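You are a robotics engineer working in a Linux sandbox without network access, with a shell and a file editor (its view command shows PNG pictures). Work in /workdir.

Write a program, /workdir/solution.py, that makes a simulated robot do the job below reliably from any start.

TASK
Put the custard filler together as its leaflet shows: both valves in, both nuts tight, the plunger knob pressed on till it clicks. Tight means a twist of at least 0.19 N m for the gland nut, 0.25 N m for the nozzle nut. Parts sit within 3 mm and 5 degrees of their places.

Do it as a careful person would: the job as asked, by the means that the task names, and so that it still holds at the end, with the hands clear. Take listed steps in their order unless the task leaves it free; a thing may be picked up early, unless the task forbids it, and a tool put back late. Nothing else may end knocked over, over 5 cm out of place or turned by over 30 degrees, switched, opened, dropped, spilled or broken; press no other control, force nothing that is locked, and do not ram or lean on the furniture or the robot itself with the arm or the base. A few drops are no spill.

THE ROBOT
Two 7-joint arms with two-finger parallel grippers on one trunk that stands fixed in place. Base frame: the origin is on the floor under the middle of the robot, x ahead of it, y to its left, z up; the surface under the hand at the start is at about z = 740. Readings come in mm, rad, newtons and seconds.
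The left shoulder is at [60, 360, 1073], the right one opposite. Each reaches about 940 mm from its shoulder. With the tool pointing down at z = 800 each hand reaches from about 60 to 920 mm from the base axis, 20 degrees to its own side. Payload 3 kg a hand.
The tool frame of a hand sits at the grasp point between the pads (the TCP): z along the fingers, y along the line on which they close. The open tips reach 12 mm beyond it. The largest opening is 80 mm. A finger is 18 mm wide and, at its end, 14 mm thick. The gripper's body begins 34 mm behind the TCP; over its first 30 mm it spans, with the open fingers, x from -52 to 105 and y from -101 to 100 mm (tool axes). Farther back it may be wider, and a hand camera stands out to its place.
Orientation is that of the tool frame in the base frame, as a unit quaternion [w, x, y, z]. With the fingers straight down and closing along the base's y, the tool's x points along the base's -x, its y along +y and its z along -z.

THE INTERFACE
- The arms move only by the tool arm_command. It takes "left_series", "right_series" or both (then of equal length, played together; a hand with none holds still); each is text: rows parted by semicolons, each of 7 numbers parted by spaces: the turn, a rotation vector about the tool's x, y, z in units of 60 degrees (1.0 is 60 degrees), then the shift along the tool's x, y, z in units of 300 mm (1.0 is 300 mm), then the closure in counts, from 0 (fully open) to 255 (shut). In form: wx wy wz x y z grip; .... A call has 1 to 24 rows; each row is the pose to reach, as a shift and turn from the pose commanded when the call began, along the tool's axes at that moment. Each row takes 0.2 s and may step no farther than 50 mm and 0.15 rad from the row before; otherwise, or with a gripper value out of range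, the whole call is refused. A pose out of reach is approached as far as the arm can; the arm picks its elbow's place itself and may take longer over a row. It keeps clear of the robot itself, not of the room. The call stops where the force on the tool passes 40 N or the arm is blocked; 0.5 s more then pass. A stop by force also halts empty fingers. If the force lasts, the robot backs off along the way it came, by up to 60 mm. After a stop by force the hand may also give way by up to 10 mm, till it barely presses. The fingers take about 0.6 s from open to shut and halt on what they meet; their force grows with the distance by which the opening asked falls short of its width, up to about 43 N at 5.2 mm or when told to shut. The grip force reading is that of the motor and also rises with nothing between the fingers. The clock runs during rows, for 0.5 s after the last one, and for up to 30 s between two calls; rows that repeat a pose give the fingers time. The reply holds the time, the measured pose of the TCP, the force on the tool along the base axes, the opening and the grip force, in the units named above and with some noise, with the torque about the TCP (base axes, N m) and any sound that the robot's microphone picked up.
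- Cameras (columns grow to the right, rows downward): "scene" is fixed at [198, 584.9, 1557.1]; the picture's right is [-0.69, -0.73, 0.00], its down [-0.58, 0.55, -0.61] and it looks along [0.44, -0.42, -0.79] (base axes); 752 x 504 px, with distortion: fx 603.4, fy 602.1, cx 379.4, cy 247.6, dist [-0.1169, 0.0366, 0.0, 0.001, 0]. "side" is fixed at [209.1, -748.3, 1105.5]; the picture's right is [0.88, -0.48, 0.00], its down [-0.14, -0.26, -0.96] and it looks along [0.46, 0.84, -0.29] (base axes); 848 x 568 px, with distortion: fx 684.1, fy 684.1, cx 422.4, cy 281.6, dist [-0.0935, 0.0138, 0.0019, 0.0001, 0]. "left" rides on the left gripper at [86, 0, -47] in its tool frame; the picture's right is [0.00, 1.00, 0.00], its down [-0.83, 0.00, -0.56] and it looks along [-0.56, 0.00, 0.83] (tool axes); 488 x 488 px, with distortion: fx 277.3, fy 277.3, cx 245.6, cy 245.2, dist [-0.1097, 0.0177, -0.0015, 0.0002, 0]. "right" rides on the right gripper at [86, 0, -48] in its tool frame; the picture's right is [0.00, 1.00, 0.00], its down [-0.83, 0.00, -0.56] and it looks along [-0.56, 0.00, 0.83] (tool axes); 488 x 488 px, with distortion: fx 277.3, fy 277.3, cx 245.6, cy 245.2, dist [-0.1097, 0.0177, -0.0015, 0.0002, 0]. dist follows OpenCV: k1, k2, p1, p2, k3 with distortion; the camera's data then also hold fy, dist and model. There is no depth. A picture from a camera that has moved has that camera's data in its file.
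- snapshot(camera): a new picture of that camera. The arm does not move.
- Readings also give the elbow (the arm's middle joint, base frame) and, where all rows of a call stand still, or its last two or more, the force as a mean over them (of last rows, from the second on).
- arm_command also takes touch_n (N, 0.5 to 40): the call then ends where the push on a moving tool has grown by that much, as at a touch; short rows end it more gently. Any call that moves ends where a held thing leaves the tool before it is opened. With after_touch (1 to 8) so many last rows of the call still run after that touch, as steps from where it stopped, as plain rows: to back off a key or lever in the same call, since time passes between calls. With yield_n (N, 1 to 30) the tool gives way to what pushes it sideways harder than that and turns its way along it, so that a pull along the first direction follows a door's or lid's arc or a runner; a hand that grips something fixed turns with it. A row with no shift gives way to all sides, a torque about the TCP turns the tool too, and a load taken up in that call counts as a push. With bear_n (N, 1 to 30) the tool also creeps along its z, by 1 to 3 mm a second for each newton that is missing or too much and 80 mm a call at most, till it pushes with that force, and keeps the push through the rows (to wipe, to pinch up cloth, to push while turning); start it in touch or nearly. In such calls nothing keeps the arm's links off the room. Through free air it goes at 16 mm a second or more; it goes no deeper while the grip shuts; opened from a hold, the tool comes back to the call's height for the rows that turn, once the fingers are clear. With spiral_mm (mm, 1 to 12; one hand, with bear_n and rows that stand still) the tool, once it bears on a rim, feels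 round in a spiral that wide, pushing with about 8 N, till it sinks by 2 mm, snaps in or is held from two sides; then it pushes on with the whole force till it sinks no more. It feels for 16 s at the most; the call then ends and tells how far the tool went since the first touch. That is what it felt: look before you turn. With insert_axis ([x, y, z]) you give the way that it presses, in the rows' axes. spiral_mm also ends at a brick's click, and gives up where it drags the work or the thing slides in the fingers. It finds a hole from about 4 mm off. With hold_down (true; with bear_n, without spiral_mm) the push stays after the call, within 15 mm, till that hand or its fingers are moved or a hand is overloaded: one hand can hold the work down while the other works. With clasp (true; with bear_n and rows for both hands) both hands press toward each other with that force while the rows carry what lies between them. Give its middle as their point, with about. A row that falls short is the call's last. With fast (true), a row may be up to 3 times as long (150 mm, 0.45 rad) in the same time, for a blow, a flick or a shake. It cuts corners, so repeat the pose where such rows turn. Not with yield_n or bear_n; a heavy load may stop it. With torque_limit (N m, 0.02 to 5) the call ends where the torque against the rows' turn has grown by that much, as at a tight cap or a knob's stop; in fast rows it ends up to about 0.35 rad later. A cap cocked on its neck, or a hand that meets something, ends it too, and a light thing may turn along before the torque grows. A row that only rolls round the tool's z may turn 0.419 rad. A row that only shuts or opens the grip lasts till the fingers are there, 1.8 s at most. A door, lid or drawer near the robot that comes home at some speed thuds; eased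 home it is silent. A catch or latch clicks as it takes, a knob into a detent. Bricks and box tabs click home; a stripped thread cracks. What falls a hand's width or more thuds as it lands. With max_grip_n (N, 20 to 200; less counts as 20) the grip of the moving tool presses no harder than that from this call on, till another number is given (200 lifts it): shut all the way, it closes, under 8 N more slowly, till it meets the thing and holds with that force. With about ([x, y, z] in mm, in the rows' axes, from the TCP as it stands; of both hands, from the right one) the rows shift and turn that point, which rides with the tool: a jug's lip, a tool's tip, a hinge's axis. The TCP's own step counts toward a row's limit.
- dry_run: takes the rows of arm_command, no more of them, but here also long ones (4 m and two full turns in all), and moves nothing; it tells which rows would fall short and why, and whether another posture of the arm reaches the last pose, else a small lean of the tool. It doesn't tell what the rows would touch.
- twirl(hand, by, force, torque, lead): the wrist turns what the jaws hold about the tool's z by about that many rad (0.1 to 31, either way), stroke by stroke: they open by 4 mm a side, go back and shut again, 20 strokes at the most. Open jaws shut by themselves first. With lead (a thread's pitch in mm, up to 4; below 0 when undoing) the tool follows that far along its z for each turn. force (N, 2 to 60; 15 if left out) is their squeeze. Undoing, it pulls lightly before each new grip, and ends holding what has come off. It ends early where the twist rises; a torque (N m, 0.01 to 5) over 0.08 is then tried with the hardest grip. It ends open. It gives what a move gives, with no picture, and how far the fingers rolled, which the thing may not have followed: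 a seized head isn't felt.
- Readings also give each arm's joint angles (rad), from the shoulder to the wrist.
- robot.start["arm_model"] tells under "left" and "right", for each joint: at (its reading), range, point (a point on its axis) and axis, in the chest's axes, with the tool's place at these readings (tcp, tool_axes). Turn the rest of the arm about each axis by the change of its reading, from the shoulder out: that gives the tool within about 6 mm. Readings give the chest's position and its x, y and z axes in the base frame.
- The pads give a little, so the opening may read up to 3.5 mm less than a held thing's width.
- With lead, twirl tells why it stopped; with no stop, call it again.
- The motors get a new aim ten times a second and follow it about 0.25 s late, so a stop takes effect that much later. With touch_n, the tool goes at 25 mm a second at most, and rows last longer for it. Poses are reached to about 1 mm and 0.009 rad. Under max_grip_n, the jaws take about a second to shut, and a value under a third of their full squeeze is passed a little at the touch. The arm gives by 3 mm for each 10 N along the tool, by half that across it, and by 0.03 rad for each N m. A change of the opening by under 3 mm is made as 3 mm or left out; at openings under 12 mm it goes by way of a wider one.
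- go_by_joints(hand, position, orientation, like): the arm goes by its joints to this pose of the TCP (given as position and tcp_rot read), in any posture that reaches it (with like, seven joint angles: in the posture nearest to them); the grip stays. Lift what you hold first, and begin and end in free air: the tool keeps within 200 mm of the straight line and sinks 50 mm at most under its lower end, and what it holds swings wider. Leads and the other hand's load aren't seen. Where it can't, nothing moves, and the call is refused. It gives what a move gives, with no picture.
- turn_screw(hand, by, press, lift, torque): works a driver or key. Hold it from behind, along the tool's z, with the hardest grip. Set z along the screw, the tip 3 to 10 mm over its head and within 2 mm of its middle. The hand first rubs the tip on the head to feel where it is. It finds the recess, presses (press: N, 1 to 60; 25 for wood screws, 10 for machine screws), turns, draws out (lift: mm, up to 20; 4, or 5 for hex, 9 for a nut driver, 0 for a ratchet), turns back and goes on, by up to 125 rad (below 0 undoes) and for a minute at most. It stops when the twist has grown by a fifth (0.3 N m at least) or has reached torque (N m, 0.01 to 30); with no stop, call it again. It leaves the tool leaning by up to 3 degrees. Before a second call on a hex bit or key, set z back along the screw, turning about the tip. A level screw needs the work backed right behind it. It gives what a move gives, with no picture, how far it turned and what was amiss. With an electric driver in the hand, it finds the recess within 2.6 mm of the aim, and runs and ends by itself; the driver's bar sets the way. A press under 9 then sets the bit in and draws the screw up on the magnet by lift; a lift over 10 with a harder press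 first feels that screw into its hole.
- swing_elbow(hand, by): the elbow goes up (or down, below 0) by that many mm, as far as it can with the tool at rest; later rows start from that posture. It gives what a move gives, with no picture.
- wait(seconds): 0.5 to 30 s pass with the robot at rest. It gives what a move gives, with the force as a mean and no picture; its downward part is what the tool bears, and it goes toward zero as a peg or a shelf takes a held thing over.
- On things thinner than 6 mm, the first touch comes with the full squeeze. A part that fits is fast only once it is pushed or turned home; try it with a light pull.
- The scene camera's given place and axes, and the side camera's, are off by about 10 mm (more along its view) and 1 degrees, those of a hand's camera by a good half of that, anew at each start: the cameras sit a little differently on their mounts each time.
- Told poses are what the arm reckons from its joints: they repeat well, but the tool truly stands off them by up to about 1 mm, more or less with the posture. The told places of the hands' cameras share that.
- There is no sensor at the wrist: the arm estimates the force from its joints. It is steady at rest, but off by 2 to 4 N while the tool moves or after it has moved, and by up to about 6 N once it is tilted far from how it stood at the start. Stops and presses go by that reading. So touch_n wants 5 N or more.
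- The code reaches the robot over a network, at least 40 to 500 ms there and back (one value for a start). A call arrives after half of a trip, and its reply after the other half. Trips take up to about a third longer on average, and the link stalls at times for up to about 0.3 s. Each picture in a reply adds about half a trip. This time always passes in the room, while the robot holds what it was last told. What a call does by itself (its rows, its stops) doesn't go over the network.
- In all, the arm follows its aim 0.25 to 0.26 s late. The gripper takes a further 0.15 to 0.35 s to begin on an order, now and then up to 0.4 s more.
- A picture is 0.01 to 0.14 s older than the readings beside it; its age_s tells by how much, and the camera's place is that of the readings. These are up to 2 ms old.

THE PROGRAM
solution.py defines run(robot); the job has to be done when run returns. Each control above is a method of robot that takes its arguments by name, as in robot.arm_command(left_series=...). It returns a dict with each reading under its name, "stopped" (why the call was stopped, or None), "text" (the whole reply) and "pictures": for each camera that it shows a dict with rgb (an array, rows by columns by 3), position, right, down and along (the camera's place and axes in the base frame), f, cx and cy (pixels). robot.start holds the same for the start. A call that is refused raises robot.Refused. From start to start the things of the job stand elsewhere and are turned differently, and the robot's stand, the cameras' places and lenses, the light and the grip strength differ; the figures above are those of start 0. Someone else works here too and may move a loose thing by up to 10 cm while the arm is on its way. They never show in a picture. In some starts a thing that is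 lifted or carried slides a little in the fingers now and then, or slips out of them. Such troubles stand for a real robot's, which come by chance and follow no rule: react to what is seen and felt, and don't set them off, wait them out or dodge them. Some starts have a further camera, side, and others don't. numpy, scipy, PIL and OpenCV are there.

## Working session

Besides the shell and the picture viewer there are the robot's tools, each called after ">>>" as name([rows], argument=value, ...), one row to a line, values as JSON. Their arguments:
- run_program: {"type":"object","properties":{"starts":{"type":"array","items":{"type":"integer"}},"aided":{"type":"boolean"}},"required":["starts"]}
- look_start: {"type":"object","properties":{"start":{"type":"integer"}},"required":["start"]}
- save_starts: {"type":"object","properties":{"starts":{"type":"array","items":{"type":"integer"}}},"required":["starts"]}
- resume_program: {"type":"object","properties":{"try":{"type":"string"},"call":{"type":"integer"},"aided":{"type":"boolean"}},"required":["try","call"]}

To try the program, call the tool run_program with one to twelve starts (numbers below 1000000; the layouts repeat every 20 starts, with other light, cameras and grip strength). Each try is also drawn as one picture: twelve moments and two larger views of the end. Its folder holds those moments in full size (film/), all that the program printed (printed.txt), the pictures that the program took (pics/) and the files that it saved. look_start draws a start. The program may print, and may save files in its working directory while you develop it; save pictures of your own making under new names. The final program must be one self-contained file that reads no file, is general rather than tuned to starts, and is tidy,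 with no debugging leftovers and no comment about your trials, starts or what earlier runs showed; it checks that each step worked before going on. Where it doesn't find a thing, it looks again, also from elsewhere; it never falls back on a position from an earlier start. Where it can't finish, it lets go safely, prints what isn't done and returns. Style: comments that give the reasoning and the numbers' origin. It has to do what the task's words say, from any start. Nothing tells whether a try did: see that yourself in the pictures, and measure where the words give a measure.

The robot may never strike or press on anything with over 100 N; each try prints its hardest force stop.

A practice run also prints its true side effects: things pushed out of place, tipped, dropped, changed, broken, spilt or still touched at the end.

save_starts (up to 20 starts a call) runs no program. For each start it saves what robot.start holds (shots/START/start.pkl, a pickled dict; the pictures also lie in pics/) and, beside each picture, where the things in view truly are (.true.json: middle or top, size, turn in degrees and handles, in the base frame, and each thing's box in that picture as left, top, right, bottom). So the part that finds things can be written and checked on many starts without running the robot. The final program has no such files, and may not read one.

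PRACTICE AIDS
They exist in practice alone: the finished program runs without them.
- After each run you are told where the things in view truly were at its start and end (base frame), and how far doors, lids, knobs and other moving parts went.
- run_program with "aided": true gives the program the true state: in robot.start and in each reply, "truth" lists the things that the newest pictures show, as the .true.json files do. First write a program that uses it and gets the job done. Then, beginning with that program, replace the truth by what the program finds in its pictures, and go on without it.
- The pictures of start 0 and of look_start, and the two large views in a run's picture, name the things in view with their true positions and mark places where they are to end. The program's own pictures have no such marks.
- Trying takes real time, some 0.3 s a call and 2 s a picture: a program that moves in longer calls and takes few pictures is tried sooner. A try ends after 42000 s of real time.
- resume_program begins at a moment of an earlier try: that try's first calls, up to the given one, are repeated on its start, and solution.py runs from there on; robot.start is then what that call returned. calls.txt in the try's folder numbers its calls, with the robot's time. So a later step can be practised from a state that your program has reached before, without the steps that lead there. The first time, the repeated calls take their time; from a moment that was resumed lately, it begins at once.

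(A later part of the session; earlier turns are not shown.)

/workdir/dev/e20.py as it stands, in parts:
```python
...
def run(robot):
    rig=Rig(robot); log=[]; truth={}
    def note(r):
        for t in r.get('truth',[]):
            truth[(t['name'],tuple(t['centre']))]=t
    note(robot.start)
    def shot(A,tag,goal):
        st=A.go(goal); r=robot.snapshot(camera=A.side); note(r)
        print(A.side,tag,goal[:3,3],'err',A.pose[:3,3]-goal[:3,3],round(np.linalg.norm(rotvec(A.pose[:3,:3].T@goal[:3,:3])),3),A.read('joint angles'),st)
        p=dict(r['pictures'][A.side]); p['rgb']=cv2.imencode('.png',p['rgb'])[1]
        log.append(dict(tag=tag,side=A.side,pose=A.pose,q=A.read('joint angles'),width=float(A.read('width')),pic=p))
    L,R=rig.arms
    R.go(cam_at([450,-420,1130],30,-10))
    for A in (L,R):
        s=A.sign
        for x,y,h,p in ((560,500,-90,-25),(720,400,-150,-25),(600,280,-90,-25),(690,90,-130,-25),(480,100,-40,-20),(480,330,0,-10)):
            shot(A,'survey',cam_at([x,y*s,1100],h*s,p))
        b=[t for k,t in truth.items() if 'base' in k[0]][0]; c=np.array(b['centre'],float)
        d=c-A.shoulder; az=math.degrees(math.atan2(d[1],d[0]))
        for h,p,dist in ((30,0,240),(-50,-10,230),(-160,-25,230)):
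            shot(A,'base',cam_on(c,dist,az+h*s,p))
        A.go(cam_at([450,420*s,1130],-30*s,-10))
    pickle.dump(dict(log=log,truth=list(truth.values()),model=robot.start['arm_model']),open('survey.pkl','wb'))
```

View /workdir/pics/a.png

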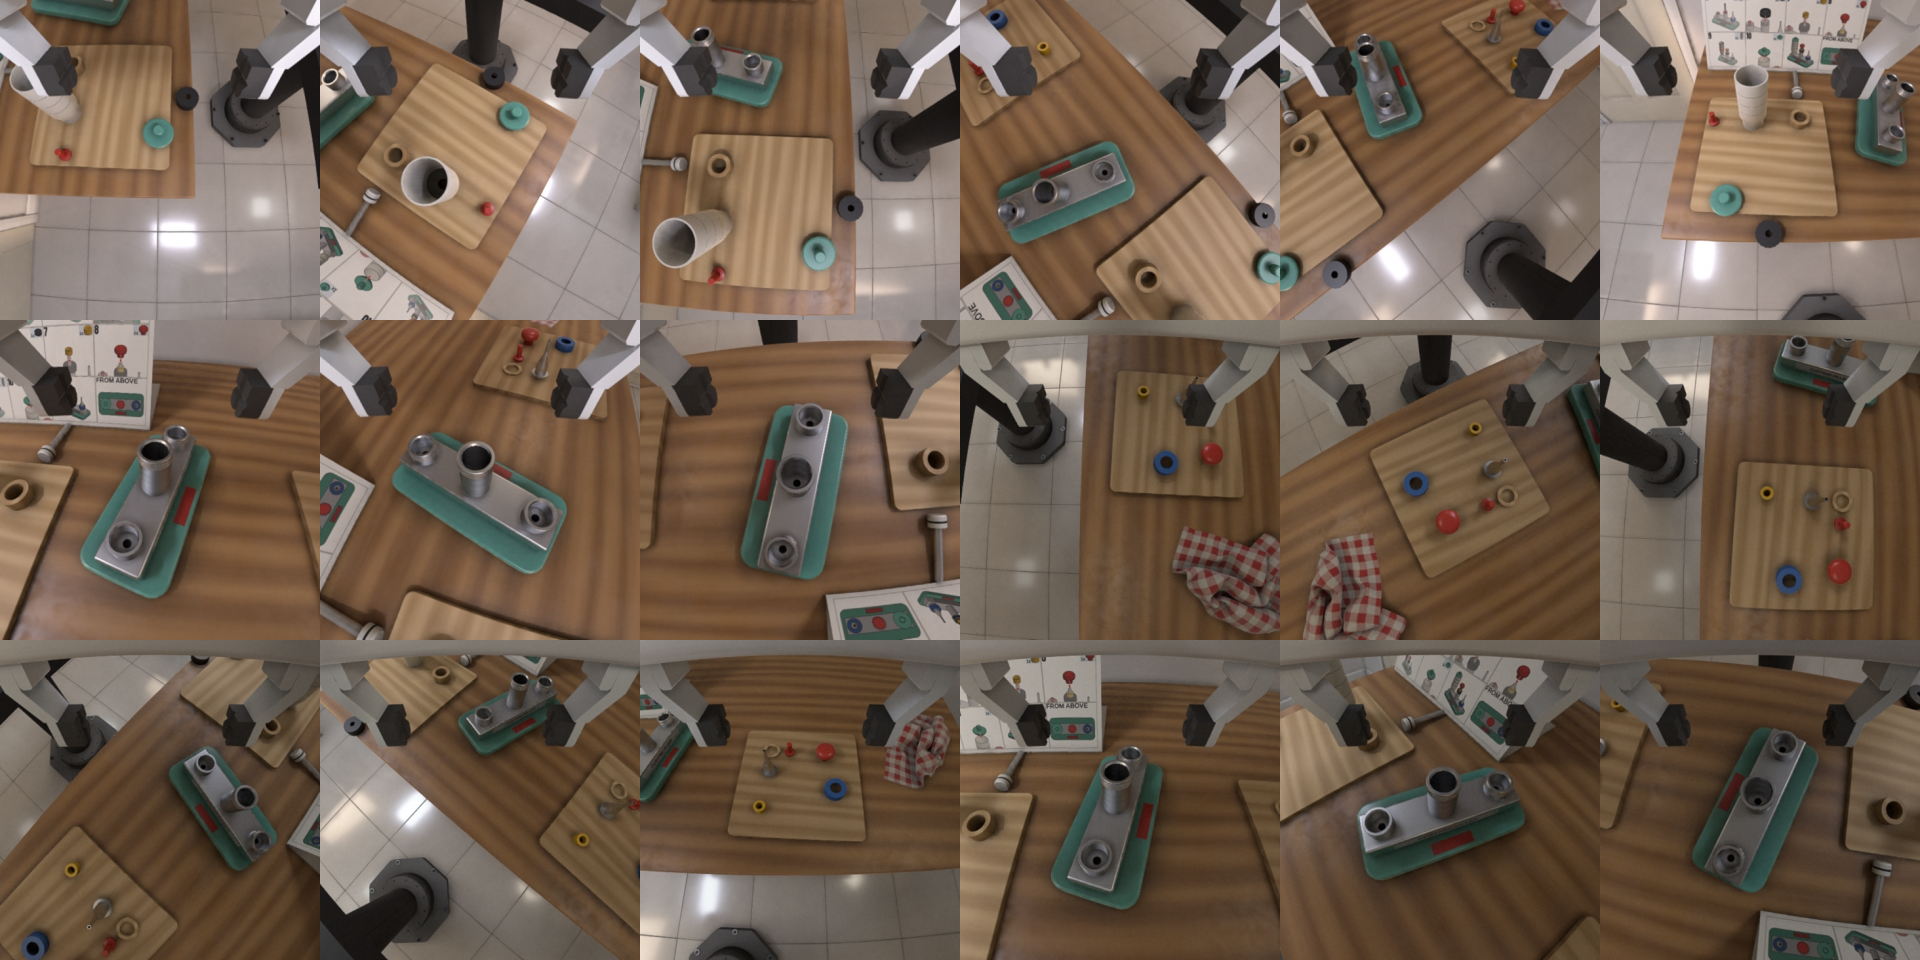

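```bash
cd /workdir; sed -i "s/^        print(A.side,tag,goal/        0 and print(A.side,tag,goal/; s/((30,0,240),(-50,-10,230),(-160,-25,230))/((40,0,240),(-30,5,240),(-160,-25,230))/" dev/e20.py; cat src/10_geometry.py dev/arm0.py dev/e20.py > solution.py
```

```text
(no output)
```

>>> run_program(starts=[100,102,103,104,105,106,107,108,109,110], aided=true)

```text
start 100: the program ran to its end; ended at 73 s after 40 calls; force stops 0; side effects: none; picture: runs/017_start100/film.png
truly, at the start (base frame, mm): filler pump base middle [613.0, 23.0, 796.0], turned 166.0 degrees; poppet valve middle [408.0, 196.0, 750.0], turned 77.0 degrees; poppet valve middle [621.0, -226.0, 767.0], turned -15.0 degrees; pump plunger middle [452.0, 413.0, 800.0], turned -7.0 degrees; dose collar middle [504.0, -94.0, 747.0], turned 71.0 degrees; filling nozzle middle [565.0, -236.0, 789.0], turned -12.0 degrees; custard hopper middle [594.0, 360.0, 816.0], turned 112.0 degrees; hopper lid middle [485.0, 302.0, 764.0], turned -79.0 degrees; gland nut middle [665.0, 473.0, 758.0], turned -165.0 degrees; plunger knob middle [684.0, -353.0, 766.0], turned 86.0 degrees; nozzle nut middle [595.0, -365.0, 758.0], turned -90.0 degrees; hopper board middle [574.0, 340.0, 755.0], turned -80.0 degrees; nozzle board middle [605.0, -280.0, 747.0], turned -90.0 degrees
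truly, at the end (base frame, mm): filler pump base middle [613.0, 23.0, 796.0], turned 166.0 degrees; poppet valve middle [408.0, 196.0, 750.0], turned 77.0 degrees; poppet valve middle [621.0, -226.0, 767.0], turned -15.0 degrees; pump plunger middle [452.0, 413.0, 800.0], turned -7.0 degrees; dose collar middle [504.0, -94.0, 747.0], turned 71.0 degrees; filling nozzle middle [565.0, -236.0, 789.0], turned -12.0 degrees; custard hopper middle [594.0, 360.0, 816.0], turned 112.0 degrees; hopper lid middle [485.0, 302.0, 764.0], turned -79.0 degrees; gland nut middle [665.0, 473.0, 758.0], turned -165.0 degrees; plunger knob middle [684.0, -353.0, 766.0], turned 86.0 degrees; nozzle nut middle [595.0, -365.0, 758.0], turned -90.0 degrees; hopper board middle [574.0, 340.0, 755.0], turned -80.0 degrees; nozzle board middle [605.0, -280.0, 747.0], turned -90.0 degrees; checked napkin middle [725.0, -594.0, 758.0], its own corners [[762.0, -561.0, 741.0], [821.0, -652.0, 741.0], [737.0, -691.0, 741.0], [595.0, -485.0, 741.0]], 28% lying open

start 102: the program ran to its end; ended at 70 s after 41 calls; force stops 0; side effects: none; picture: runs/017_start102/film.png
truly, at the start (base frame, mm): filler pump base middle [500.0, -28.0, 796.0], turned 160.0 degrees; poppet valve middle [587.0, 89.0, 750.0], turned 166.0 degrees; poppet valve middle [495.0, -260.0, 767.0], turned -90.0 degrees; pump plunger middle [446.0, 222.0, 800.0], turned 157.0 degrees; dose collar middle [397.0, -382.0, 753.0], turned 89.0 degrees; filling nozzle middle [554.0, -265.0, 789.0], turned -52.0 degrees; custard hopper middle [613.0, 361.0, 816.0], turned 128.0 degrees; hopper lid middle [459.0, 443.0, 764.0], turned -174.0 degrees; gland nut middle [666.0, 179.0, 748.0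], turned 118.0 degrees; plunger knob middle [630.0, -360.0, 766.0], turned -90.0 degrees; nozzle nut middle [499.0, -393.0, 758.0], turned 23.0 degrees; filler leaflet middle [870.0, 173.0, 873.0], turned -84.0 degrees; hopper board middle [532.0, 308.0, 755.0], turned -108.0 degrees; nozzle board middle [555.0, -330.0, 747.0], turned -90.0 degrees; checked napkin middle [675.0, -644.0, 758.0], its own corners [[712.0, -611.0, 741.0], [771.0, -702.0, 741.0], [687.0, -741.0, 741.0], [545.0, -535.0, 741.0]], 28% lying open
truly, at the end (base frame, mm): filler pump base middle [500.0, -28.0, 796.0], turned 160.0 degrees; poppet valve middle [587.0, 89.0, 750.0], turned 166.0 degrees; poppet valve middle [495.0, -260.0, 767.0], turned -90.0 degrees; pump plunger middle [446.0, 222.0, 800.0], turned 157.0 degrees; dose collar middle [397.0, -382.0, 753.0], turned 89.0 degrees; filling nozzle middle [554.0, -265.0, 789.0], turned -52.0 degrees; custard hopper middle [613.0, 361.0, 816.0], turned 128.0 degrees; hopper lid middle [459.0, 443.0, 764.0], turned -174.0 degrees; gland nut middle [666.0, 179.0, 748.0], turned 118.0 degrees; plunger knob middle [630.0, -360.0, 766.0], turned -90.0 degrees; nozzle nut middle [499.0, -393.0, 758.0], turned 23.0 degrees; nozzle board middle [555.0, -330.0, 747.0], turned -90.0 degrees; hopper board middle [532.0, 308.0, 755.0], turned -108.0 degrees; checked napkin middle [675.0, -644.0, 758.0], its own corners [[712.0, -611.0, 741.0], [771.0, -702.0, 741.0], [687.0, -741.0, 741.0], [545.0, -535.0, 741.0]], 28% lying open

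start 103: the program ran to its end; ended at 80 s after 39 calls; force stops 0; side effects: none; picture: runs/017_start103/film.png
truly, at the start (base frame, mm): filler pump base middle [697.0, -43.0, 796.0], turned -170.0 degrees; poppet valve middle [539.0, -153.0, 757.0], turned 81.0 degrees; poppet valve middle [667.0, -389.0, 767.0], turned 152.0 degrees; pump plunger middle [532.0, 200.0, 790.0], turned -112.0 degrees; dose collar middle [536.0, -244.0, 747.0], turned -37.0 degrees; filling nozzle middle [725.0, -413.0, 789.0], turned -129.0 degrees; custard hopper middle [687.0, 242.0, 816.0], turned -54.0 degrees; hopper lid middle [676.0, 113.0, 764.0], turned 106.0 degrees; gland nut middle [771.0, 314.0, 758.0], turned 101.0 degrees; plunger knob middle [786.0, -491.0, 766.0], turned 169.0 degrees; nozzle nut middle [710.0, -496.0, 758.0], turned -149.0 degrees; hopper board middle [718.0, 199.0, 755.0], turned -86.0 degrees
truly, at the end (base frame, mm): filler pump base middle [697.0, -43.0, 796.0], turned -170.0 degrees; poppet valve middle [539.0, -153.0, 757.0], turned 81.0 degrees; poppet valve middle [667.0, -389.0, 767.0], turned 152.0 degrees; pump plunger middle [532.0, 200.0, 790.0], turned -112.0 degrees; dose collar middle [536.0, -244.0, 747.0], turned -37.0 degrees; filling nozzle middle [725.0, -413.0, 789.0], turned -129.0 degrees; custard hopper middle [687.0, 242.0, 816.0], turned -54.0 degrees; hopper lid middle [676.0, 113.0, 764.0], turned 106.0 degrees; gland nut middle [771.0, 314.0, 758.0], turned 101.0 degrees; plunger knob middle [786.0, -491.0, 766.0], turned 169.0 degrees; nozzle nut middle [710.0, -496.0, 758.0], turned -149.0 degrees; nozzle board middle [705.0, -431.0, 747.0], turned -86.0 degrees; hopper board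 middle [718.0, 199.0, 755.0], turned -86.0 degrees

start 104: the program ran to its end; ended at 73 s after 40 calls; force stops 0; side effects: none; picture: runs/017_start104/film.png
truly, at the start (base frame, mm): filler pump base middle [604.0, 15.0, 796.0], turned -94.0 degrees; poppet valve middle [493.0, 51.0, 757.0], turned 37.0 degrees; poppet valve middle [537.0, -255.0, 767.0], turned -155.0 degrees; pump plunger middle [434.0, 295.0, 790.0], turned -9.0 degrees; dose collar middle [622.0, -450.0, 757.0], turned -5.0 degrees; filling nozzle middle [618.0, -256.0, 789.0], turned -48.0 degrees; custard hopper middle [630.0, 371.0, 816.0], turned -69.0 degrees; hopper lid middle [504.0, 426.0, 764.0], turned 76.0 degrees; gland nut middle [601.0, 459.0, 758.0], turned -90.0 degrees; plunger knob middle [649.0, -353.0, 766.0], turned -98.0 degrees; nozzle nut middle [565.0, -324.0, 758.0], turned 20.0 degrees; nozzle board middle [579.0, -313.0, 747.0], turned -98.0 degrees; hopper board middle [636.0, 345.0, 755.0], turned -80.0 degrees
truly, at the end (base frame, mm): filler pump base middle [604.0, 15.0, 796.0], turned -94.0 degrees; poppet valve middle [493.0, 51.0, 757.0], turned 37.0 degrees; poppet valve middle [537.0, -255.0, 767.0], turned -155.0 degrees; pump plunger middle [434.0, 295.0, 790.0], turned -9.0 degrees; dose collar middle [622.0, -450.0, 757.0], turned -5.0 degrees; filling nozzle middle [618.0, -256.0, 789.0], turned -48.0 degrees; custard hopper middle [630.0, 371.0, 816.0], turned -69.0 degrees; hopper lid middle [504.0, 426.0, 764.0], turned 76.0 degrees; gland nut middle [601.0, 459.0, 758.0], turned -90.0 degrees; plunger knob middle [649.0, -353.0, 766.0], turned -98.0 degrees; nozzle nut middle [565.0, -324.0, 758.0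], turned 20.0 degrees; nozzle board middle [579.0, -313.0, 747.0], turned -98.0 degrees; hopper board middle [636.0, 345.0, 755.0], turned -80.0 degrees; checked napkin middle [725.0, -594.0, 758.0], its own corners [[762.0, -561.0, 741.0], [821.0, -652.0, 741.0], [737.0, -691.0, 741.0], [595.0, -485.0, 741.0]], 28% lying open

start 105: the program ran to its end; ended at 73 s after 41 calls; force stops 0; side effects: none; picture: runs/017_start105/film.png
truly, at the start (base frame, mm): filler pump base middle [547.0, -20.0, 796.0], turned 60.0 degrees; poppet valve middle [489.0, 199.0, 767.0], turned -113.0 degrees; poppet valve middle [489.0, -295.0, 767.0], turned -169.0 degrees; pump plunger middle [713.0, -98.0, 790.0], turned -7.0 degrees; dose collar middle [485.0, -224.0, 757.0], turned -94.0 degrees; filling nozzle middle [580.0, -264.0, 789.0], turned -77.0 degrees; custard hopper middle [623.0, 297.0, 816.0], turned -95.0 degrees; hopper lid middle [404.0, 302.0, 756.0], turned -83.0 degrees; gland nut middle [560.0, 491.0, 748.0], turned 180.0 degrees; plunger knob middle [610.0, -399.0, 766.0], turned 117.0 degrees; nozzle nut middle [501.0, -366.0, 758.0], turned 99.0 degrees; nozzle board middle [527.0, -347.0, 747.0], turned -77.0 degrees; hopper board middle [575.0, 322.0, 755.0], turned -96.0 degrees; checked napkin middle [675.0, -644.0, 758.0], its own corners [[712.0, -611.0, 741.0], [771.0, -702.0, 741.0], [687.0, -741.0, 741.0], [545.0, -535.0, 741.0]], 28% lying open
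truly, at the end (base frame, mm): filler pump base middle [547.0, -20.0, 796.0], turned 60.0 degrees; poppet valve middle [489.0, 199.0, 767.0], turned -113.0 degrees; poppet valve middle [489.0, -295.0, 767.0], turned -169.0 degrees; pump plunger middle [713.0, -98.0, 790.0], turned -7.0 degrees; dose collar middle [485.0, -224.0, 757.0], turned -94.0 degrees; filling nozzle middle [580.0, -264.0, 789.0], turned -77.0 degrees; custard hopper middle [623.0, 297.0, 816.0], turned -95.0 degrees; hopper lid middle [404.0, 302.0, 756.0], turned -83.0 degrees; gland nut middle [560.0, 491.0, 748.0], turned 180.0 degrees; plunger knob middle [610.0, -399.0, 766.0], turned 117.0 degrees; nozzle nut middle [501.0, -366.0, 758.0], turned 99.0 degrees; nozzle board middle [527.0, -347.0, 747.0], turned -77.0 degrees; hopper board middle [575.0, 322.0, 755.0], turned -96.0 degrees; checked napkin middle [675.0, -644.0, 758.0], its own corners [[712.0, -611.0, 741.0], [771.0, -702.0, 741.0], [687.0, -741.0, 741.0], [545.0, -535.0, 741.0]], 28% lying open; filler leaflet middle [863.0, 225.0, 873.0], turned -85.0 degrees

start 106: the program ran to its end; ended at 72 s after 40 calls; force stops 0; side effects: none; picture: runs/017_start106/film.png
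truly, at the start (base frame, mm): filler pump base middle [672.0, 106.0, 796.0], turned 7.0 degrees; poppet valve middle [616.0, 229.0, 757.0], turned -9.0 degrees; poppet valve middle [537.0, -169.0, 767.0], turned -88.0 degrees; pump plunger middle [576.0, 306.0, 800.0], turned -75.0 degrees; dose collar middle [684.0, -121.0, 757.0], turned 78.0 degrees; filling nozzle middle [601.0, -169.0, 789.0], turned 60.0 degrees; custard hopper middle [643.0, 466.0, 816.0], turned -141.0 degrees; hopper lid middle [506.0, 492.0, 764.0], turned -127.0 degrees; gland nut middle [462.0, 242.0, 755.0], turned -26.0 degrees; plunger knob middle [656.0, -289.0, 766.0], turned -155.0 degrees; nozzle nut middle [580.0, -253.0, 758.0], turned 13.0 degrees; nozzle board middle [599.0, -237.0, 747.0], turned -88.0 degrees; hopper board middle [581.0, 392.0, 755.0], turned -86.0 degrees
truly, at the end (base frame, mm): filler pump base middle [672.0, 106.0, 796.0], turned 7.0 degrees; poppet valve middle [616.0, 229.0, 757.0], turned -9.0 degrees; poppet valve middle [537.0, -169.0, 767.0], turned -88.0 degrees; pump plunger middle [576.0, 306.0, 800.0], turned -75.0 degrees; dose collar middle [684.0, -121.0, 757.0], turned 78.0 degrees; filling nozzle middle [601.0, -169.0, 789.0], turned 60.0 degrees; custard hopper middle [643.0, 466.0, 816.0], turned -141.0 degrees; hopper lid middle [506.0, 492.0, 764.0], turned -127.0 degrees; gland nut middle [462.0, 242.0, 755.0], turned -26.0 degrees; plunger knob middle [656.0, -289.0, 766.0], turned -155.0 degrees; nozzle nut middle [580.0, -253.0, 758.0], turned 13.0 degrees; hopper board middle [581.0, 392.0, 755.0], turned -86.0 degrees; nozzle board middle [599.0, -237.0, 747.0], turned -88.0 degrees; checked napkin middle [725.0, -544.0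, 758.0], its own corners [[762.0, -511.0, 741.0], [821.0, -602.0, 741.0], [737.0, -641.0, 741.0], [595.0, -435.0, 741.0]], 28% lying open

start 107: the program ran to its end; ended at 73 s after 40 calls; force stops 0; side effects: none; picture: runs/017_start107/film.png
truly, at the start (base frame, mm): filler pump base middle [614.0, -96.0, 796.0], turned 76.0 degrees; poppet valve middle [808.0, 313.0, 767.0], turned -177.0 degrees; poppet valve middle [618.0, -391.0, 767.0], turned -84.0 degrees; pump plunger middle [475.0, 54.0, 790.0], turned 164.0 degrees; dose collar middle [573.0, -280.0, 753.0], turned -79.0 degrees; filling nozzle middle [725.0, -360.0, 789.0], turned -90.0 degrees; custard hopper middle [715.0, 214.0, 816.0], turned -72.0 degrees; hopper lid middle [560.0, 177.0, 764.0], turned 36.0 degrees; gland nut middle [786.0, -18.0, 748.0], turned -175.0 degrees; plunger knob middle [730.0, -460.0, 766.0], turned -90.0 degrees; nozzle nut middle [662.0, -497.0, 758.0], turned 75.0 degrees; hopper board middle [682.0, 221.0, 755.0], turned -82.0 degrees; nozzle board middle [655.0, -430.0, 747.0], turned -90.0 degrees
truly, at the end (base frame, mm): filler pump base middle [614.0, -96.0, 796.0], turned 76.0 degrees; poppet valve middle [808.0, 313.0, 767.0], turned -177.0 degrees; poppet valve middle [618.0, -391.0, 767.0], turned -84.0 degrees; pump plunger middle [475.0, 54.0, 790.0], turned 164.0 degrees; dose collar middle [573.0, -280.0, 753.0], turned -79.0 degrees; filling nozzle middle [725.0, -360.0, 789.0], turned -90.0 degrees; custard hopper middle [715.0, 214.0, 816.0], turned -72.0 degrees; hopper lid middle [560.0, 177.0, 764.0], turned 36.0 degrees; gland nut middle [786.0, -18.0, 748.0], turned -175.0 degrees; plunger knob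 middle [730.0, -460.0, 766.0], turned -90.0 degrees; nozzle nut middle [662.0, -497.0, 758.0], turned 75.0 degrees; nozzle board middle [655.0, -430.0, 747.0], turned -90.0 degrees; hopper board middle [682.0, 221.0, 755.0], turned -82.0 degrees

start 108: the program ran to its end; ended at 74 s after 39 calls; force stops 0; side effects: none; picture: runs/017_start108/film.png
truly, at the start (base frame, mm): filler pump base middle [684.0, -23.0, 796.0], turned 148.0 degrees; poppet valve middle [483.0, 10.0, 757.0], turned -35.0 degrees; poppet valve middle [606.0, -263.0, 767.0], turned -83.0 degrees; pump plunger middle [587.0, 460.0, 790.0], turned 104.0 degrees; dose collar middle [569.0, -325.0, 757.0], turned 38.0 degrees; filling nozzle middle [710.0, -283.0, 789.0], turned 176.0 degrees; custard hopper middle [704.0, 339.0, 816.0], turned 87.0 degrees; hopper lid middle [625.0, 142.0, 764.0], turned 98.0 degrees; gland nut middle [544.0, 212.0, 758.0], turned -79.0 degrees; plunger knob middle [638.0, -350.0, 766.0], turned -178.0 degrees; nozzle nut middle [674.0, -411.0, 758.0], turned -83.0 degrees; nozzle board middle [674.0, -326.0, 747.0], turned -83.0 degrees; hopper board middle [655.0, 277.0, 755.0], turned -86.0 degrees
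truly, at the end (base frame, mm): filler pump base middle [684.0, -23.0, 796.0], turned 148.0 degrees; poppet valve middle [483.0, 10.0, 757.0], turned -35.0 degrees; poppet valve middle [606.0, -263.0, 767.0], turned -83.0 degrees; pump plunger middle [587.0, 460.0, 790.0], turned 104.0 degrees; dose collar middle [569.0, -325.0, 757.0], turned 38.0 degrees; filling nozzle middle [710.0, -283.0, 789.0], turned 176.0 degrees; custard hopper middle [704.0, 339.0, 816.0], turned 87.0 degrees; hopper lid middle [625.0, 142.0, 764.0], turned 98.0 degrees; gland nut middle [544.0, 212.0, 758.0], turned -79.0 degrees; plunger knob middle [638.0, -350.0, 766.0], turned -178.0 degrees; nozzle nut middle [674.0, -411.0, 758.0], turned -83.0 degrees; nozzle board middle [674.0, -326.0, 747.0], turned -83.0 degrees; hopper board middle [655.0, 277.0, 755.0], turned -86.0 degrees

start 109: the program ran to its end; ended at 78 s after 39 calls; force stops 0; side effects: none; picture: runs/017_start109/film.png
truly, at the start (base frame, mm): filler pump base middle [763.0, 87.0, 796.0], turned -16.0 degrees; poppet valve middle [820.0, 242.0, 757.0], turned -41.0 degrees; poppet valve middle [659.0, -192.0, 767.0], turned 90.0 degrees; pump plunger middle [755.0, 179.0, 761.0], turned 5.0 degrees; dose collar middle [606.0, -214.0, 757.0], turned 9.0 degrees; filling nozzle middle [768.0, -173.0, 789.0], turned -95.0 degrees; custard hopper middle [736.0, 455.0, 816.0], turned -69.0 degrees; hopper lid middle [590.0, 473.0, 764.0], turned -132.0 degrees; gland nut middle [558.0, 98.0, 748.0], turned -155.0 degrees; plunger knob middle [742.0, -239.0, 766.0], turned -20.0 degrees; nozzle nut middle [662.0, -292.0, 758.0], turned -171.0 degrees; nozzle board middle [692.0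, -237.0, 747.0], turned -95.0 degrees; hopper board middle [691.0, 379.0, 755.0], turned -78.0 degrees
truly, at the end (base frame, mm): filler pump base middle [763.0, 87.0, 796.0], turned -16.0 degrees; poppet valve middle [820.0, 242.0, 757.0], turned -41.0 degrees; poppet valve middle [659.0, -192.0, 767.0], turned 90.0 degrees; pump plunger middle [755.0, 179.0, 761.0], turned 5.0 degrees; dose collar middle [606.0, -214.0, 757.0], turned 9.0 degrees; filling nozzle middle [768.0, -173.0, 789.0], turned -95.0 degrees; custard hopper middle [736.0, 455.0, 816.0], turned -69.0 degrees; hopper lid middle [590.0, 473.0, 764.0], turned -132.0 degrees; gland nut middle [558.0, 98.0, 748.0], turned -155.0 degrees; plunger knob middle [742.0, -239.0, 766.0], turned -20.0 degrees; nozzle nut middle [662.0, -292.0, 758.0], turned -171.0 degrees; hopper board middle [691.0, 379.0, 755.0], turned -78.0 degrees; nozzle board middle [692.0, -237.0, 747.0], turned -95.0 degrees

start 110: the program ran to its end; ended at 68 s after 39 calls; force stops 0; side effects: none; picture: runs/017_start110/film.png
truly, at the start (base frame, mm): filler pump base middle [756.0, 61.0, 796.0], turned 11.0 degrees; poppet valve middle [545.0, 279.0, 757.0], turned 81.0 degrees; poppet valve middle [692.0, -182.0, 767.0], turned -95.0 degrees; pump plunger middle [818.0, 187.0, 790.0], turned 84.0 degrees; dose collar middle [832.0, -95.0, 757.0], turned 22.0 degrees; filling nozzle middle [775.0, -160.0, 789.0], turned -90.0 degrees; custard hopper middle [722.0, 467.0, 816.0], turned 155.0 degrees; hopper lid middle [663.0, 252.0, 764.0], turned 167.0 degrees; gland nut middle [865.0, 313.0, 754.0], turned -110.0 degrees; plunger knob middle [691.0, -255.0, 766.0], turned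 -89.0 degrees; nozzle nut middle [695.0, -315.0, 758.0], turned -90.0 degrees; nozzle board middle [705.0, -230.0, 747.0], turned -90.0 degrees; hopper board middle [705.0, 390.0, 755.0], turned -90.0 degrees
truly, at the end (base frame, mm): filler pump base middle [756.0, 61.0, 796.0], turned 11.0 degrees; poppet valve middle [545.0, 279.0, 757.0], turned 81.0 degrees; poppet valve middle [692.0, -182.0, 767.0], turned -95.0 degrees; pump plunger middle [818.0, 187.0, 790.0], turned 84.0 degrees; dose collar middle [832.0, -95.0, 757.0], turned 22.0 degrees; filling nozzle middle [775.0, -160.0, 789.0], turned -90.0 degrees; custard hopper middle [722.0, 467.0, 816.0], turned 155.0 degrees; hopper lid middle [663.0, 252.0, 764.0], turned 167.0 degrees; gland nut middle [865.0, 313.0, 754.0], turned -110.0 degrees; plunger knob middle [691.0, -255.0, 766.0], turned -89.0 degrees; nozzle nut middle [695.0, -315.0, 758.0], turned -90.0 degrees; hopper board middle [705.0, 390.0, 755.0], turned -90.0 degrees; nozzle board middle [705.0, -230.0, 747.0], turned -90.0 degrees
```

>>> run_program(starts=[111,112,113,114,115,116,117,118,119,101], aided=true)

```text
start 111: the program ran to its end; ended at 92 s after 40 calls; force stops 0; side effects: none; picture: runs/018_start111/film.png
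truly, at the start (base frame, mm): filler pump base middle [640.0, -125.0, 796.0], turned -83.0 degrees; poppet valve middle [536.0, 43.0, 750.0], turned 154.0 degrees; poppet valve middle [626.0, -388.0, 767.0], turned 1.0 degrees; pump plunger middle [730.0, 312.0, 800.0], turned 68.0 degrees; dose collar middle [481.0, -435.0, 747.0], turned 25.0 degrees; filling nozzle middle [725.0, -360.0, 789.0], turned -90.0 degrees; custard hopper middle [682.0, 189.0, 816.0], turned -117.0 degrees; hopper lid middle [636.0, 100.0, 764.0], turned -39.0 degrees; gland nut middle [478.0, 167.0, 754.0], turned 138.0 degrees; plunger knob middle [729.0, -433.0, 766.0], turned 29.0 degrees; nozzle nut middle [643.0, -478.0, 758.0], turned 141.0 degrees; nozzle board middle [655.0, -430.0, 747.0], turned -90.0 degrees; hopper board middle [640.0, 219.0, 755.0], turned -94.0 degrees
truly, at the end (base frame, mm): filler pump base middle [640.0, -125.0, 796.0], turned -83.0 degrees; poppet valve middle [536.0, 43.0, 750.0], turned 154.0 degrees; poppet valve middle [626.0, -388.0, 767.0], turned 1.0 degrees; pump plunger middle [730.0, 312.0, 800.0], turned 68.0 degrees; dose collar middle [481.0, -435.0, 747.0], turned 25.0 degrees; filling nozzle middle [725.0, -360.0, 789.0], turned -90.0 degrees; custard hopper middle [682.0, 189.0, 816.0], turned -117.0 degrees; hopper lid middle [636.0, 100.0, 764.0], turned -39.0 degrees; gland nut middle [478.0, 167.0, 754.0], turned 138.0 degrees; plunger knob middle [729.0, -433.0, 766.0], turned 29.0 degrees; nozzle nut middle [643.0, -478.0, 758.0], turned 141.0 degrees; nozzle board middle [655.0, -430.0, 747.0], turned -90.0 degrees; hopper board middle [640.0, 219.0, 755.0], turned -94.0 degrees

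start 112: the program ran to its end; ended at 82 s after 39 calls; force stops 0; side effects: none; picture: runs/018_start112/film.png
truly, at the start (base frame, mm): filler pump base middle [793.0, -19.0, 796.0], turned -96.0 degrees; poppet valve middle [884.0, 181.0, 767.0], turned 97.0 degrees; poppet valve middle [695.0, -260.0, 767.0], turned -90.0 degrees; pump plunger middle [627.0, 489.0, 749.0], turned 4.0 degrees; dose collar middle [577.0, -177.0, 747.0], turned -90.0 degrees; filling nozzle middle [697.0, -303.0, 789.0], turned -89.0 degrees; custard hopper middle [732.0, 310.0, 816.0], turned 69.0 degrees; hopper lid middle [601.0, 133.0, 762.0], turned -1.0 degrees; gland nut middle [589.0, 270.0, 758.0], turned -113.0 degrees; plunger knob middle [821.0, -340.0, 766.0], turned -100.0 degrees; nozzle nut middle [724.0, -418.0, 758.0], turned 57.0 degrees; hopper board middle [724.0, 288.0, 755.0], turned -79.0 degrees; nozzle board middle [755.0, -330.0, 747.0], turned -90.0 degrees
truly, at the end (base frame, mm): filler pump base middle [793.0, -19.0, 796.0], turned -96.0 degrees; poppet valve middle [884.0, 181.0, 767.0], turned 97.0 degrees; poppet valve middle [695.0, -260.0, 767.0], turned -90.0 degrees; pump plunger middle [627.0, 489.0, 749.0], turned 4.0 degrees; dose collar middle [577.0, -177.0, 747.0], turned -90.0 degrees; filling nozzle middle [697.0, -303.0, 789.0], turned -89.0 degrees; custard hopper middle [732.0, 310.0, 816.0], turned 69.0 degrees; hopper lid middle [601.0, 133.0, 762.0], turned -1.0 degrees; gland nut middle [589.0, 270.0, 758.0], turned -113.0 degrees; plunger knob middle [821.0, -340.0, 766.0], turned -100.0 degrees; nozzle nut middle [724.0, -418.0, 758.0], turned 57.0 degrees; hopper board middle [724.0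, 288.0, 755.0], turned -79.0 degrees; nozzle board middle [755.0, -330.0, 747.0], turned -90.0 degrees

start 113: the program ran to its end; ended at 80 s after 39 calls; force stops 0; side effects: none; picture: runs/018_start113/film.png
truly, at the start (base frame, mm): filler pump base middle [714.0, 52.0, 796.0], turned -95.0 degrees; poppet valve middle [480.0, 341.0, 757.0], turned 145.0 degrees; poppet valve middle [655.0, -215.0, 767.0], turned 127.0 degrees; pump plunger middle [517.0, 29.0, 790.0], turned 176.0 degrees; dose collar middle [818.0, -142.0, 747.0], turned 171.0 degrees; filling nozzle middle [630.0, -268.0, 789.0], turned -3.0 degrees; custard hopper middle [718.0, 366.0, 816.0], turned -19.0 degrees; hopper lid middle [576.0, 477.0, 764.0], turned -13.0 degrees; gland nut middle [503.0, 154.0, 748.0], turned 134.0 degrees; plunger knob middle [730.0, -310.0, 766.0], turned -90.0 degrees; nozzle nut middle [645.0, -365.0, 758.0], turned -90.0 degrees; nozzle board middle [655.0, -280.0, 747.0], turned -90.0 degrees; hopper board middle [672.0, 359.0, 755.0], turned -84.0 degrees
truly, at the end (base frame, mm): filler pump base middle [714.0, 52.0, 796.0], turned -95.0 degrees; poppet valve middle [480.0, 341.0, 757.0], turned 145.0 degrees; poppet valve middle [655.0, -215.0, 767.0], turned 127.0 degrees; pump plunger middle [517.0, 29.0, 790.0], turned 176.0 degrees; dose collar middle [818.0, -142.0, 747.0], turned 171.0 degrees; filling nozzle middle [630.0, -268.0, 789.0], turned -3.0 degrees; custard hopper middle [718.0, 366.0, 816.0], turned -19.0 degrees; hopper lid middle [576.0, 477.0, 764.0], turned -13.0 degrees; gland nut middle [503.0, 154.0, 748.0], turned 134.0 degrees; plunger knob middle [730.0, -310.0, 766.0], turned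 -90.0 degrees; nozzle nut middle [645.0, -365.0, 758.0], turned -90.0 degrees; hopper board middle [672.0, 359.0, 755.0], turned -84.0 degrees; nozzle board middle [655.0, -280.0, 747.0], turned -90.0 degrees

start 114: the program ran to its end; ended at 87 s after 39 calls; force stops 0; side effects: none; picture: runs/018_start114/film.png
truly, at the start (base frame, mm): filler pump base middle [749.0, 80.0, 796.0], turned 96.0 degrees; poppet valve middle [913.0, 539.0, 750.0], turned 68.0 degrees; poppet valve middle [717.0, -204.0, 767.0], turned 78.0 degrees; pump plunger middle [587.0, 206.0, 790.0], turned -129.0 degrees; dose collar middle [647.0, -27.0, 747.0], turned -143.0 degrees; filling nozzle middle [825.0, -160.0, 789.0], turned -90.0 degrees; custard hopper middle [737.0, 458.0, 816.0], turned -32.0 degrees; hopper lid middle [781.0, 589.0, 763.0], turned -23.0 degrees; gland nut middle [830.0, 410.0, 758.0], turned -131.0 degrees; plunger knob middle [830.0, -260.0, 766.0], turned -90.0 degrees; nozzle nut middle [745.0, -315.0, 758.0], turned -90.0 degrees; nozzle board middle [755.0, -230.0, 747.0], turned -90.0 degrees; hopper board middle [735.0, 438.0, 755.0], turned -86.0 degrees
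truly, at the end (base frame, mm): filler pump base middle [749.0, 80.0, 796.0], turned 96.0 degrees; poppet valve middle [913.0, 539.0, 750.0], turned 68.0 degrees; poppet valve middle [717.0, -204.0, 767.0], turned 78.0 degrees; pump plunger middle [587.0, 206.0, 790.0], turned -129.0 degrees; dose collar middle [647.0, -27.0, 747.0], turned -143.0 degrees; filling nozzle middle [825.0, -160.0, 789.0], turned -90.0 degrees; custard hopper middle [737.0, 458.0, 816.0], turned -32.0 degrees; hopper lid middle [781.0, 589.0, 763.0], turned -23.0 degrees; gland nut middle [830.0, 410.0, 758.0], turned -131.0 degrees; plunger knob middle [830.0, -260.0, 766.0], turned -90.0 degrees; nozzle nut middle [745.0, -315.0, 758.0], turned -90.0 degrees; hopper board middle [735.0, 438.0, 755.0], turned -86.0 degrees; nozzle board middle [755.0, -230.0, 747.0], turned -90.0 degrees

start 115: the program ran to its end; ended at 74 s after 39 calls; force stops 0; side effects: none; picture: runs/018_start115/film.png
truly, at the start (base frame, mm): filler pump base middle [660.0, 25.0, 796.0], turned -18.0 degrees; poppet valve middle [750.0, 150.0, 767.0], turned 175.0 degrees; poppet valve middle [688.0, -316.0, 767.0], turned -9.0 degrees; pump plunger middle [751.0, -126.0, 790.0], turned -88.0 degrees; dose collar middle [701.0, -169.0, 752.0], turned -2.0 degrees; filling nozzle middle [725.0, -260.0, 789.0], turned -90.0 degrees; custard hopper middle [699.0, 307.0, 816.0], turned -93.0 degrees; hopper lid middle [670.0, 412.0, 764.0], turned -40.0 degrees; gland nut middle [483.0, 325.0, 755.0], turned -63.0 degrees; plunger knob middle [693.0, -398.0, 766.0], turned -123.0 degrees; nozzle nut middle [635.0, -324.0, 758.0], turned 90.0 degrees; hopper board middle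 [633.0, 281.0, 755.0], turned -93.0 degrees; nozzle board middle [655.0, -330.0, 747.0], turned -90.0 degrees; filler leaflet middle [958.0, 221.0, 873.0], turned -101.0 degrees
truly, at the end (base frame, mm): filler pump base middle [660.0, 25.0, 796.0], turned -18.0 degrees; poppet valve middle [750.0, 150.0, 767.0], turned 175.0 degrees; poppet valve middle [688.0, -316.0, 767.0], turned -9.0 degrees; pump plunger middle [751.0, -126.0, 790.0], turned -88.0 degrees; dose collar middle [701.0, -169.0, 752.0], turned -2.0 degrees; filling nozzle middle [725.0, -260.0, 789.0], turned -90.0 degrees; custard hopper middle [699.0, 307.0, 816.0], turned -93.0 degrees; hopper lid middle [670.0, 412.0, 764.0], turned -40.0 degrees; gland nut middle [483.0, 325.0, 755.0], turned -63.0 degrees; plunger knob middle [693.0, -398.0, 766.0], turned -123.0 degrees; nozzle nut middle [635.0, -324.0, 758.0], turned 90.0 degrees; nozzle board middle [655.0, -330.0, 747.0], turned -90.0 degrees; hopper board middle [633.0, 281.0, 755.0], turned -93.0 degrees

start 116: the program ran to its end; ended at 70 s after 39 calls; force stops 0; side effects: none; picture: runs/018_start116/film.png
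truly, at the start (base frame, mm): filler pump base middle [695.0, -5.0, 796.0], turned 165.0 degrees; poppet valve middle [674.0, 217.0, 767.0], turned -54.0 degrees; poppet valve middle [721.0, -320.0, 767.0], turned 75.0 degrees; pump plunger middle [563.0, 100.0, 750.0], turned -166.0 degrees; dose collar middle [583.0, -250.0, 747.0], turned -177.0 degrees; filling nozzle middle [795.0, -299.0, 789.0], turned -158.0 degrees; custard hopper middle [780.0, 320.0, 816.0], turned -98.0 degrees; hopper lid middle [663.0, 430.0, 764.0], turned 118.0 degrees; gland nut middle [769.0, 431.0, 758.0], turned 95.0 degrees; plunger knob middle [814.0, -384.0, 766.0], turned -142.0 degrees; nozzle nut middle [745.0, -415.0, 758.0], turned -90.0 degrees; hopper board middle [711.0, 300.0, 755.0], turned -98.0 degrees; nozzle board middle [755.0, -330.0, 747.0], turned -90.0 degrees
truly, at the end (base frame, mm): filler pump base middle [695.0, -5.0, 796.0], turned 165.0 degrees; poppet valve middle [674.0, 217.0, 767.0], turned -54.0 degrees; poppet valve middle [721.0, -320.0, 767.0], turned 75.0 degrees; pump plunger middle [563.0, 100.0, 750.0], turned -166.0 degrees; dose collar middle [583.0, -250.0, 747.0], turned -177.0 degrees; filling nozzle middle [795.0, -299.0, 789.0], turned -158.0 degrees; custard hopper middle [780.0, 320.0, 816.0], turned -98.0 degrees; hopper lid middle [663.0, 430.0, 764.0], turned 118.0 degrees; gland nut middle [769.0, 431.0, 758.0], turned 95.0 degrees; plunger knob middle [814.0, -384.0, 766.0], turned -142.0 degrees; nozzle nut middle [745.0, -415.0, 758.0], turned -90.0 degrees; hopper board middle [711.0, 300.0, 755.0], turned -98.0 degrees; nozzle board middle [755.0, -330.0, 747.0], turned -90.0 degrees

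start 117: the program ran to its end; ended at 90 s after 39 calls; force stops 0; side effects: none; picture: runs/018_start117/film.png
truly, at the start (base frame, mm): filler pump base middle [658.0, -22.0, 796.0], turned -91.0 degrees; poppet valve middle [550.0, -29.0, 757.0], turned 64.0 degrees; poppet valve middle [624.0, -267.0, 767.0], turned 37.0 degrees; pump plunger middle [557.0, 187.0, 800.0], turned -131.0 degrees; dose collar middle [752.0, -207.0, 757.0], turned -27.0 degrees; filling nozzle middle [590.0, -329.0, 789.0], turned 63.0 degrees; custard hopper middle [661.0, 323.0, 816.0], turned -88.0 degrees; hopper lid middle [474.0, 211.0, 764.0], turned 156.0 degrees; gland nut middle [491.0, 339.0, 758.0], turned -167.0 degrees; plunger knob middle [707.0, -329.0, 766.0], turned 60.0 degrees; nozzle nut middle [645.0, -415.0, 758.0], turned -90.0 degrees; hopper board middle [597.0, 291.0, 755.0], turned -88.0 degrees; filler leaflet middle [960.0, 169.0, 873.0], turned -104.0 degrees; nozzle board middle [655.0, -330.0, 747.0], turned -90.0 degrees
truly, at the end (base frame, mm): filler pump base middle [658.0, -22.0, 796.0], turned -91.0 degrees; poppet valve middle [550.0, -29.0, 757.0], turned 64.0 degrees; poppet valve middle [624.0, -267.0, 767.0], turned 37.0 degrees; pump plunger middle [557.0, 187.0, 800.0], turned -131.0 degrees; dose collar middle [752.0, -207.0, 757.0], turned -27.0 degrees; filling nozzle middle [590.0, -329.0, 789.0], turned 63.0 degrees; custard hopper middle [661.0, 323.0, 816.0], turned -88.0 degrees; hopper lid middle [474.0, 211.0, 764.0], turned 156.0 degrees; gland nut middle [491.0, 339.0, 758.0], turned -167.0 degrees; plunger knob middle [707.0, -329.0, 766.0], turned 60.0 degrees; nozzle nut middle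 [645.0, -415.0, 758.0], turned -90.0 degrees; hopper board middle [597.0, 291.0, 755.0], turned -88.0 degrees; nozzle board middle [655.0, -330.0, 747.0], turned -90.0 degrees

start 118: the program ran to its end; ended at 81 s after 39 calls; force stops 0; side effects: none; picture: runs/018_start118/film.png
truly, at the start (base frame, mm): filler pump base middle [769.0, -79.0, 796.0], turned -101.0 degrees; poppet valve middle [693.0, 112.0, 767.0], turned 84.0 degrees; poppet valve middle [726.0, -344.0, 767.0], turned 158.0 degrees; pump plunger middle [640.0, 29.0, 790.0], turned -81.0 degrees; dose collar middle [588.0, -244.0, 747.0], turned -174.0 degrees; filling nozzle middle [794.0, -328.0, 789.0], turned 126.0 degrees; custard hopper middle [720.0, 203.0, 816.0], turned 31.0 degrees; hopper lid middle [562.0, 231.0, 760.0], turned -61.0 degrees; gland nut middle [565.0, 119.0, 755.0], turned 1.0 degrees; plunger knob middle [766.0, -402.0, 766.0], turned -102.0 degrees; nozzle nut middle [717.0, -474.0, 758.0], turned -66.0 degrees; hopper board middle [720.0, 217.0, 755.0], turned -92.0 degrees; nozzle board middle [755.0, -380.0, 747.0], turned -90.0 degrees
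truly, at the end (base frame, mm): filler pump base middle [769.0, -79.0, 796.0], turned -101.0 degrees; poppet valve middle [693.0, 112.0, 767.0], turned 84.0 degrees; poppet valve middle [726.0, -344.0, 767.0], turned 158.0 degrees; pump plunger middle [640.0, 29.0, 790.0], turned -81.0 degrees; dose collar middle [588.0, -244.0, 747.0], turned -174.0 degrees; filling nozzle middle [794.0, -328.0, 789.0], turned 126.0 degrees; custard hopper middle [720.0, 203.0, 816.0], turned 31.0 degrees; hopper lid middle [562.0, 231.0, 760.0], turned -61.0 degrees; gland nut middle [565.0, 119.0, 755.0], turned 1.0 degrees; plunger knob middle [766.0, -402.0, 766.0], turned -102.0 degrees; nozzle nut middle [717.0, -474.0, 758.0], turned -66.0 degrees; nozzle board middle [755.0, -380.0, 747.0], turned -90.0 degrees; hopper board middle [720.0, 217.0, 755.0], turned -92.0 degrees

start 119: the program ran to its end; ended at 87 s after 41 calls; force stops 0; side effects: none; picture: runs/018_start119/film.png
truly, at the start (base frame, mm): filler pump base middle [575.0, -20.0, 796.0], turned -90.0 degrees; poppet valve middle [603.0, 163.0, 767.0], turned -24.0 degrees; poppet valve middle [573.0, -303.0, 767.0], turned 142.0 degrees; pump plunger middle [671.0, 220.0, 800.0], turned -79.0 degrees; dose collar middle [436.0, -406.0, 757.0], turned 67.0 degrees; filling nozzle middle [518.0, -265.0, 789.0], turned -125.0 degrees; custard hopper middle [593.0, 289.0, 816.0], turned 61.0 degrees; hopper lid middle [458.0, 56.0, 754.0], turned 53.0 degrees; gland nut middle [485.0, 186.0, 758.0], turned -121.0 degrees; plunger knob middle [603.0, -410.0, 766.0], turned 91.0 degrees; nozzle nut middle [526.0, -415.0, 758.0], turned -171.0 degrees; nozzle board middle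 [551.0, -332.0, 747.0], turned -92.0 degrees; hopper board middle [564.0, 302.0, 755.0], turned -107.0 degrees; filler leaflet middle [883.0, 207.0, 873.0], turned -86.0 degrees
truly, at the end (base frame, mm): filler pump base middle [575.0, -20.0, 796.0], turned -90.0 degrees; poppet valve middle [603.0, 163.0, 767.0], turned -24.0 degrees; poppet valve middle [573.0, -303.0, 767.0], turned 142.0 degrees; pump plunger middle [671.0, 220.0, 800.0], turned -79.0 degrees; dose collar middle [436.0, -406.0, 757.0], turned 67.0 degrees; filling nozzle middle [518.0, -265.0, 789.0], turned -125.0 degrees; custard hopper middle [593.0, 289.0, 816.0], turned 61.0 degrees; hopper lid middle [458.0, 56.0, 754.0], turned 53.0 degrees; gland nut middle [485.0, 186.0, 758.0], turned -121.0 degrees; plunger knob middle [603.0, -410.0, 766.0], turned 91.0 degrees; nozzle nut middle [526.0, -415.0, 758.0], turned -171.0 degrees; nozzle board middle [551.0, -332.0, 747.0], turned -92.0 degrees; hopper board middle [564.0, 302.0, 755.0], turned -107.0 degrees; checked napkin middle [675.0, -644.0, 758.0], its own corners [[712.0, -611.0, 741.0], [771.0, -702.0, 741.0], [687.0, -741.0, 741.0], [545.0, -535.0, 741.0]], 28% lying open

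start 101: the program ran to its end; ended at 70 s after 39 calls; force stops 0; side effects: none; picture: runs/018_start101/film.png
truly, at the start (base frame, mm): filler pump base middle [762.0, 29.0, 796.0], turned -16.0 degrees; poppet valve middle [737.0, 432.0, 767.0], turned -152.0 degrees; poppet valve middle [760.0, -311.0, 767.0], turned 80.0 degrees; pump plunger middle [871.0, 232.0, 750.0], turned 84.0 degrees; dose collar middle [617.0, -251.0, 757.0], turned -121.0 degrees; filling nozzle middle [706.0, -266.0, 789.0], turned -167.0 degrees; custard hopper middle [739.0, 342.0, 816.0], turned -91.0 degrees; hopper lid middle [558.0, 388.0, 764.0], turned -8.0 degrees; gland nut middle [500.0, 309.0, 748.0], turned -54.0 degrees; plunger knob middle [748.0, -395.0, 766.0], turned -178.0 degrees; nozzle nut middle [657.0, -411.0, 758.0], turned -38.0 degrees; nozzle board middle [693.0, -334.0, 747.0], turned -93.0 degrees; hopper board middle [673.0, 314.0, 755.0], turned -91.0 degrees
truly, at the end (base frame, mm): filler pump base middle [762.0, 29.0, 796.0], turned -16.0 degrees; poppet valve middle [737.0, 432.0, 767.0], turned -152.0 degrees; poppet valve middle [760.0, -311.0, 767.0], turned 80.0 degrees; pump plunger middle [871.0, 232.0, 750.0], turned 84.0 degrees; dose collar middle [617.0, -251.0, 757.0], turned -121.0 degrees; filling nozzle middle [706.0, -266.0, 789.0], turned -167.0 degrees; custard hopper middle [739.0, 342.0, 816.0], turned -91.0 degrees; hopper lid middle [558.0, 388.0, 764.0], turned -8.0 degrees; gland nut middle [500.0, 309.0, 748.0], turned -54.0 degrees; plunger knob middle [748.0, -395.0, 766.0], turned -178.0 degrees; nozzle nut middle [657.0, -411.0, 758.0], turned -38.0 degrees; hopper board middle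 [673.0, 314.0, 755.0], turned -91.0 degrees; nozzle board middle [693.0, -334.0, 747.0], turned -93.0 degrees
```

```bash
cd /workdir; mkdir -p data; for d in runs/017_start* runs/018_start*; do s=${d##*start}; cp $d/survey.pkl data/s$s.pkl; done; cp runs/016_start1/survey.pkl data/s1.pkl; python - <<'E'
import pickle,cv2,numpy as np
ims=[]
for s in range(100,120):
    d=pickle.load(open(f'data/s{s}.pkl','rb'))
    for i in (2,11):
        im=cv2.imdecode(d['log'][i]['pic']['rgb'],1)[::-1,::-1,::-1]; im=cv2.resize(im,(244,244),interpolation=cv2.INTER_AREA).copy()
        cv2.putText(im,str(s),(100,20),0,.6,(255,255,0),2); ims.append(im)
cv2.imwrite('pics/a.png',np.vstack([np.hstack(ims[i:i+8]) for i in range(0,40,8)]))
E
```

```text
(no output)
```

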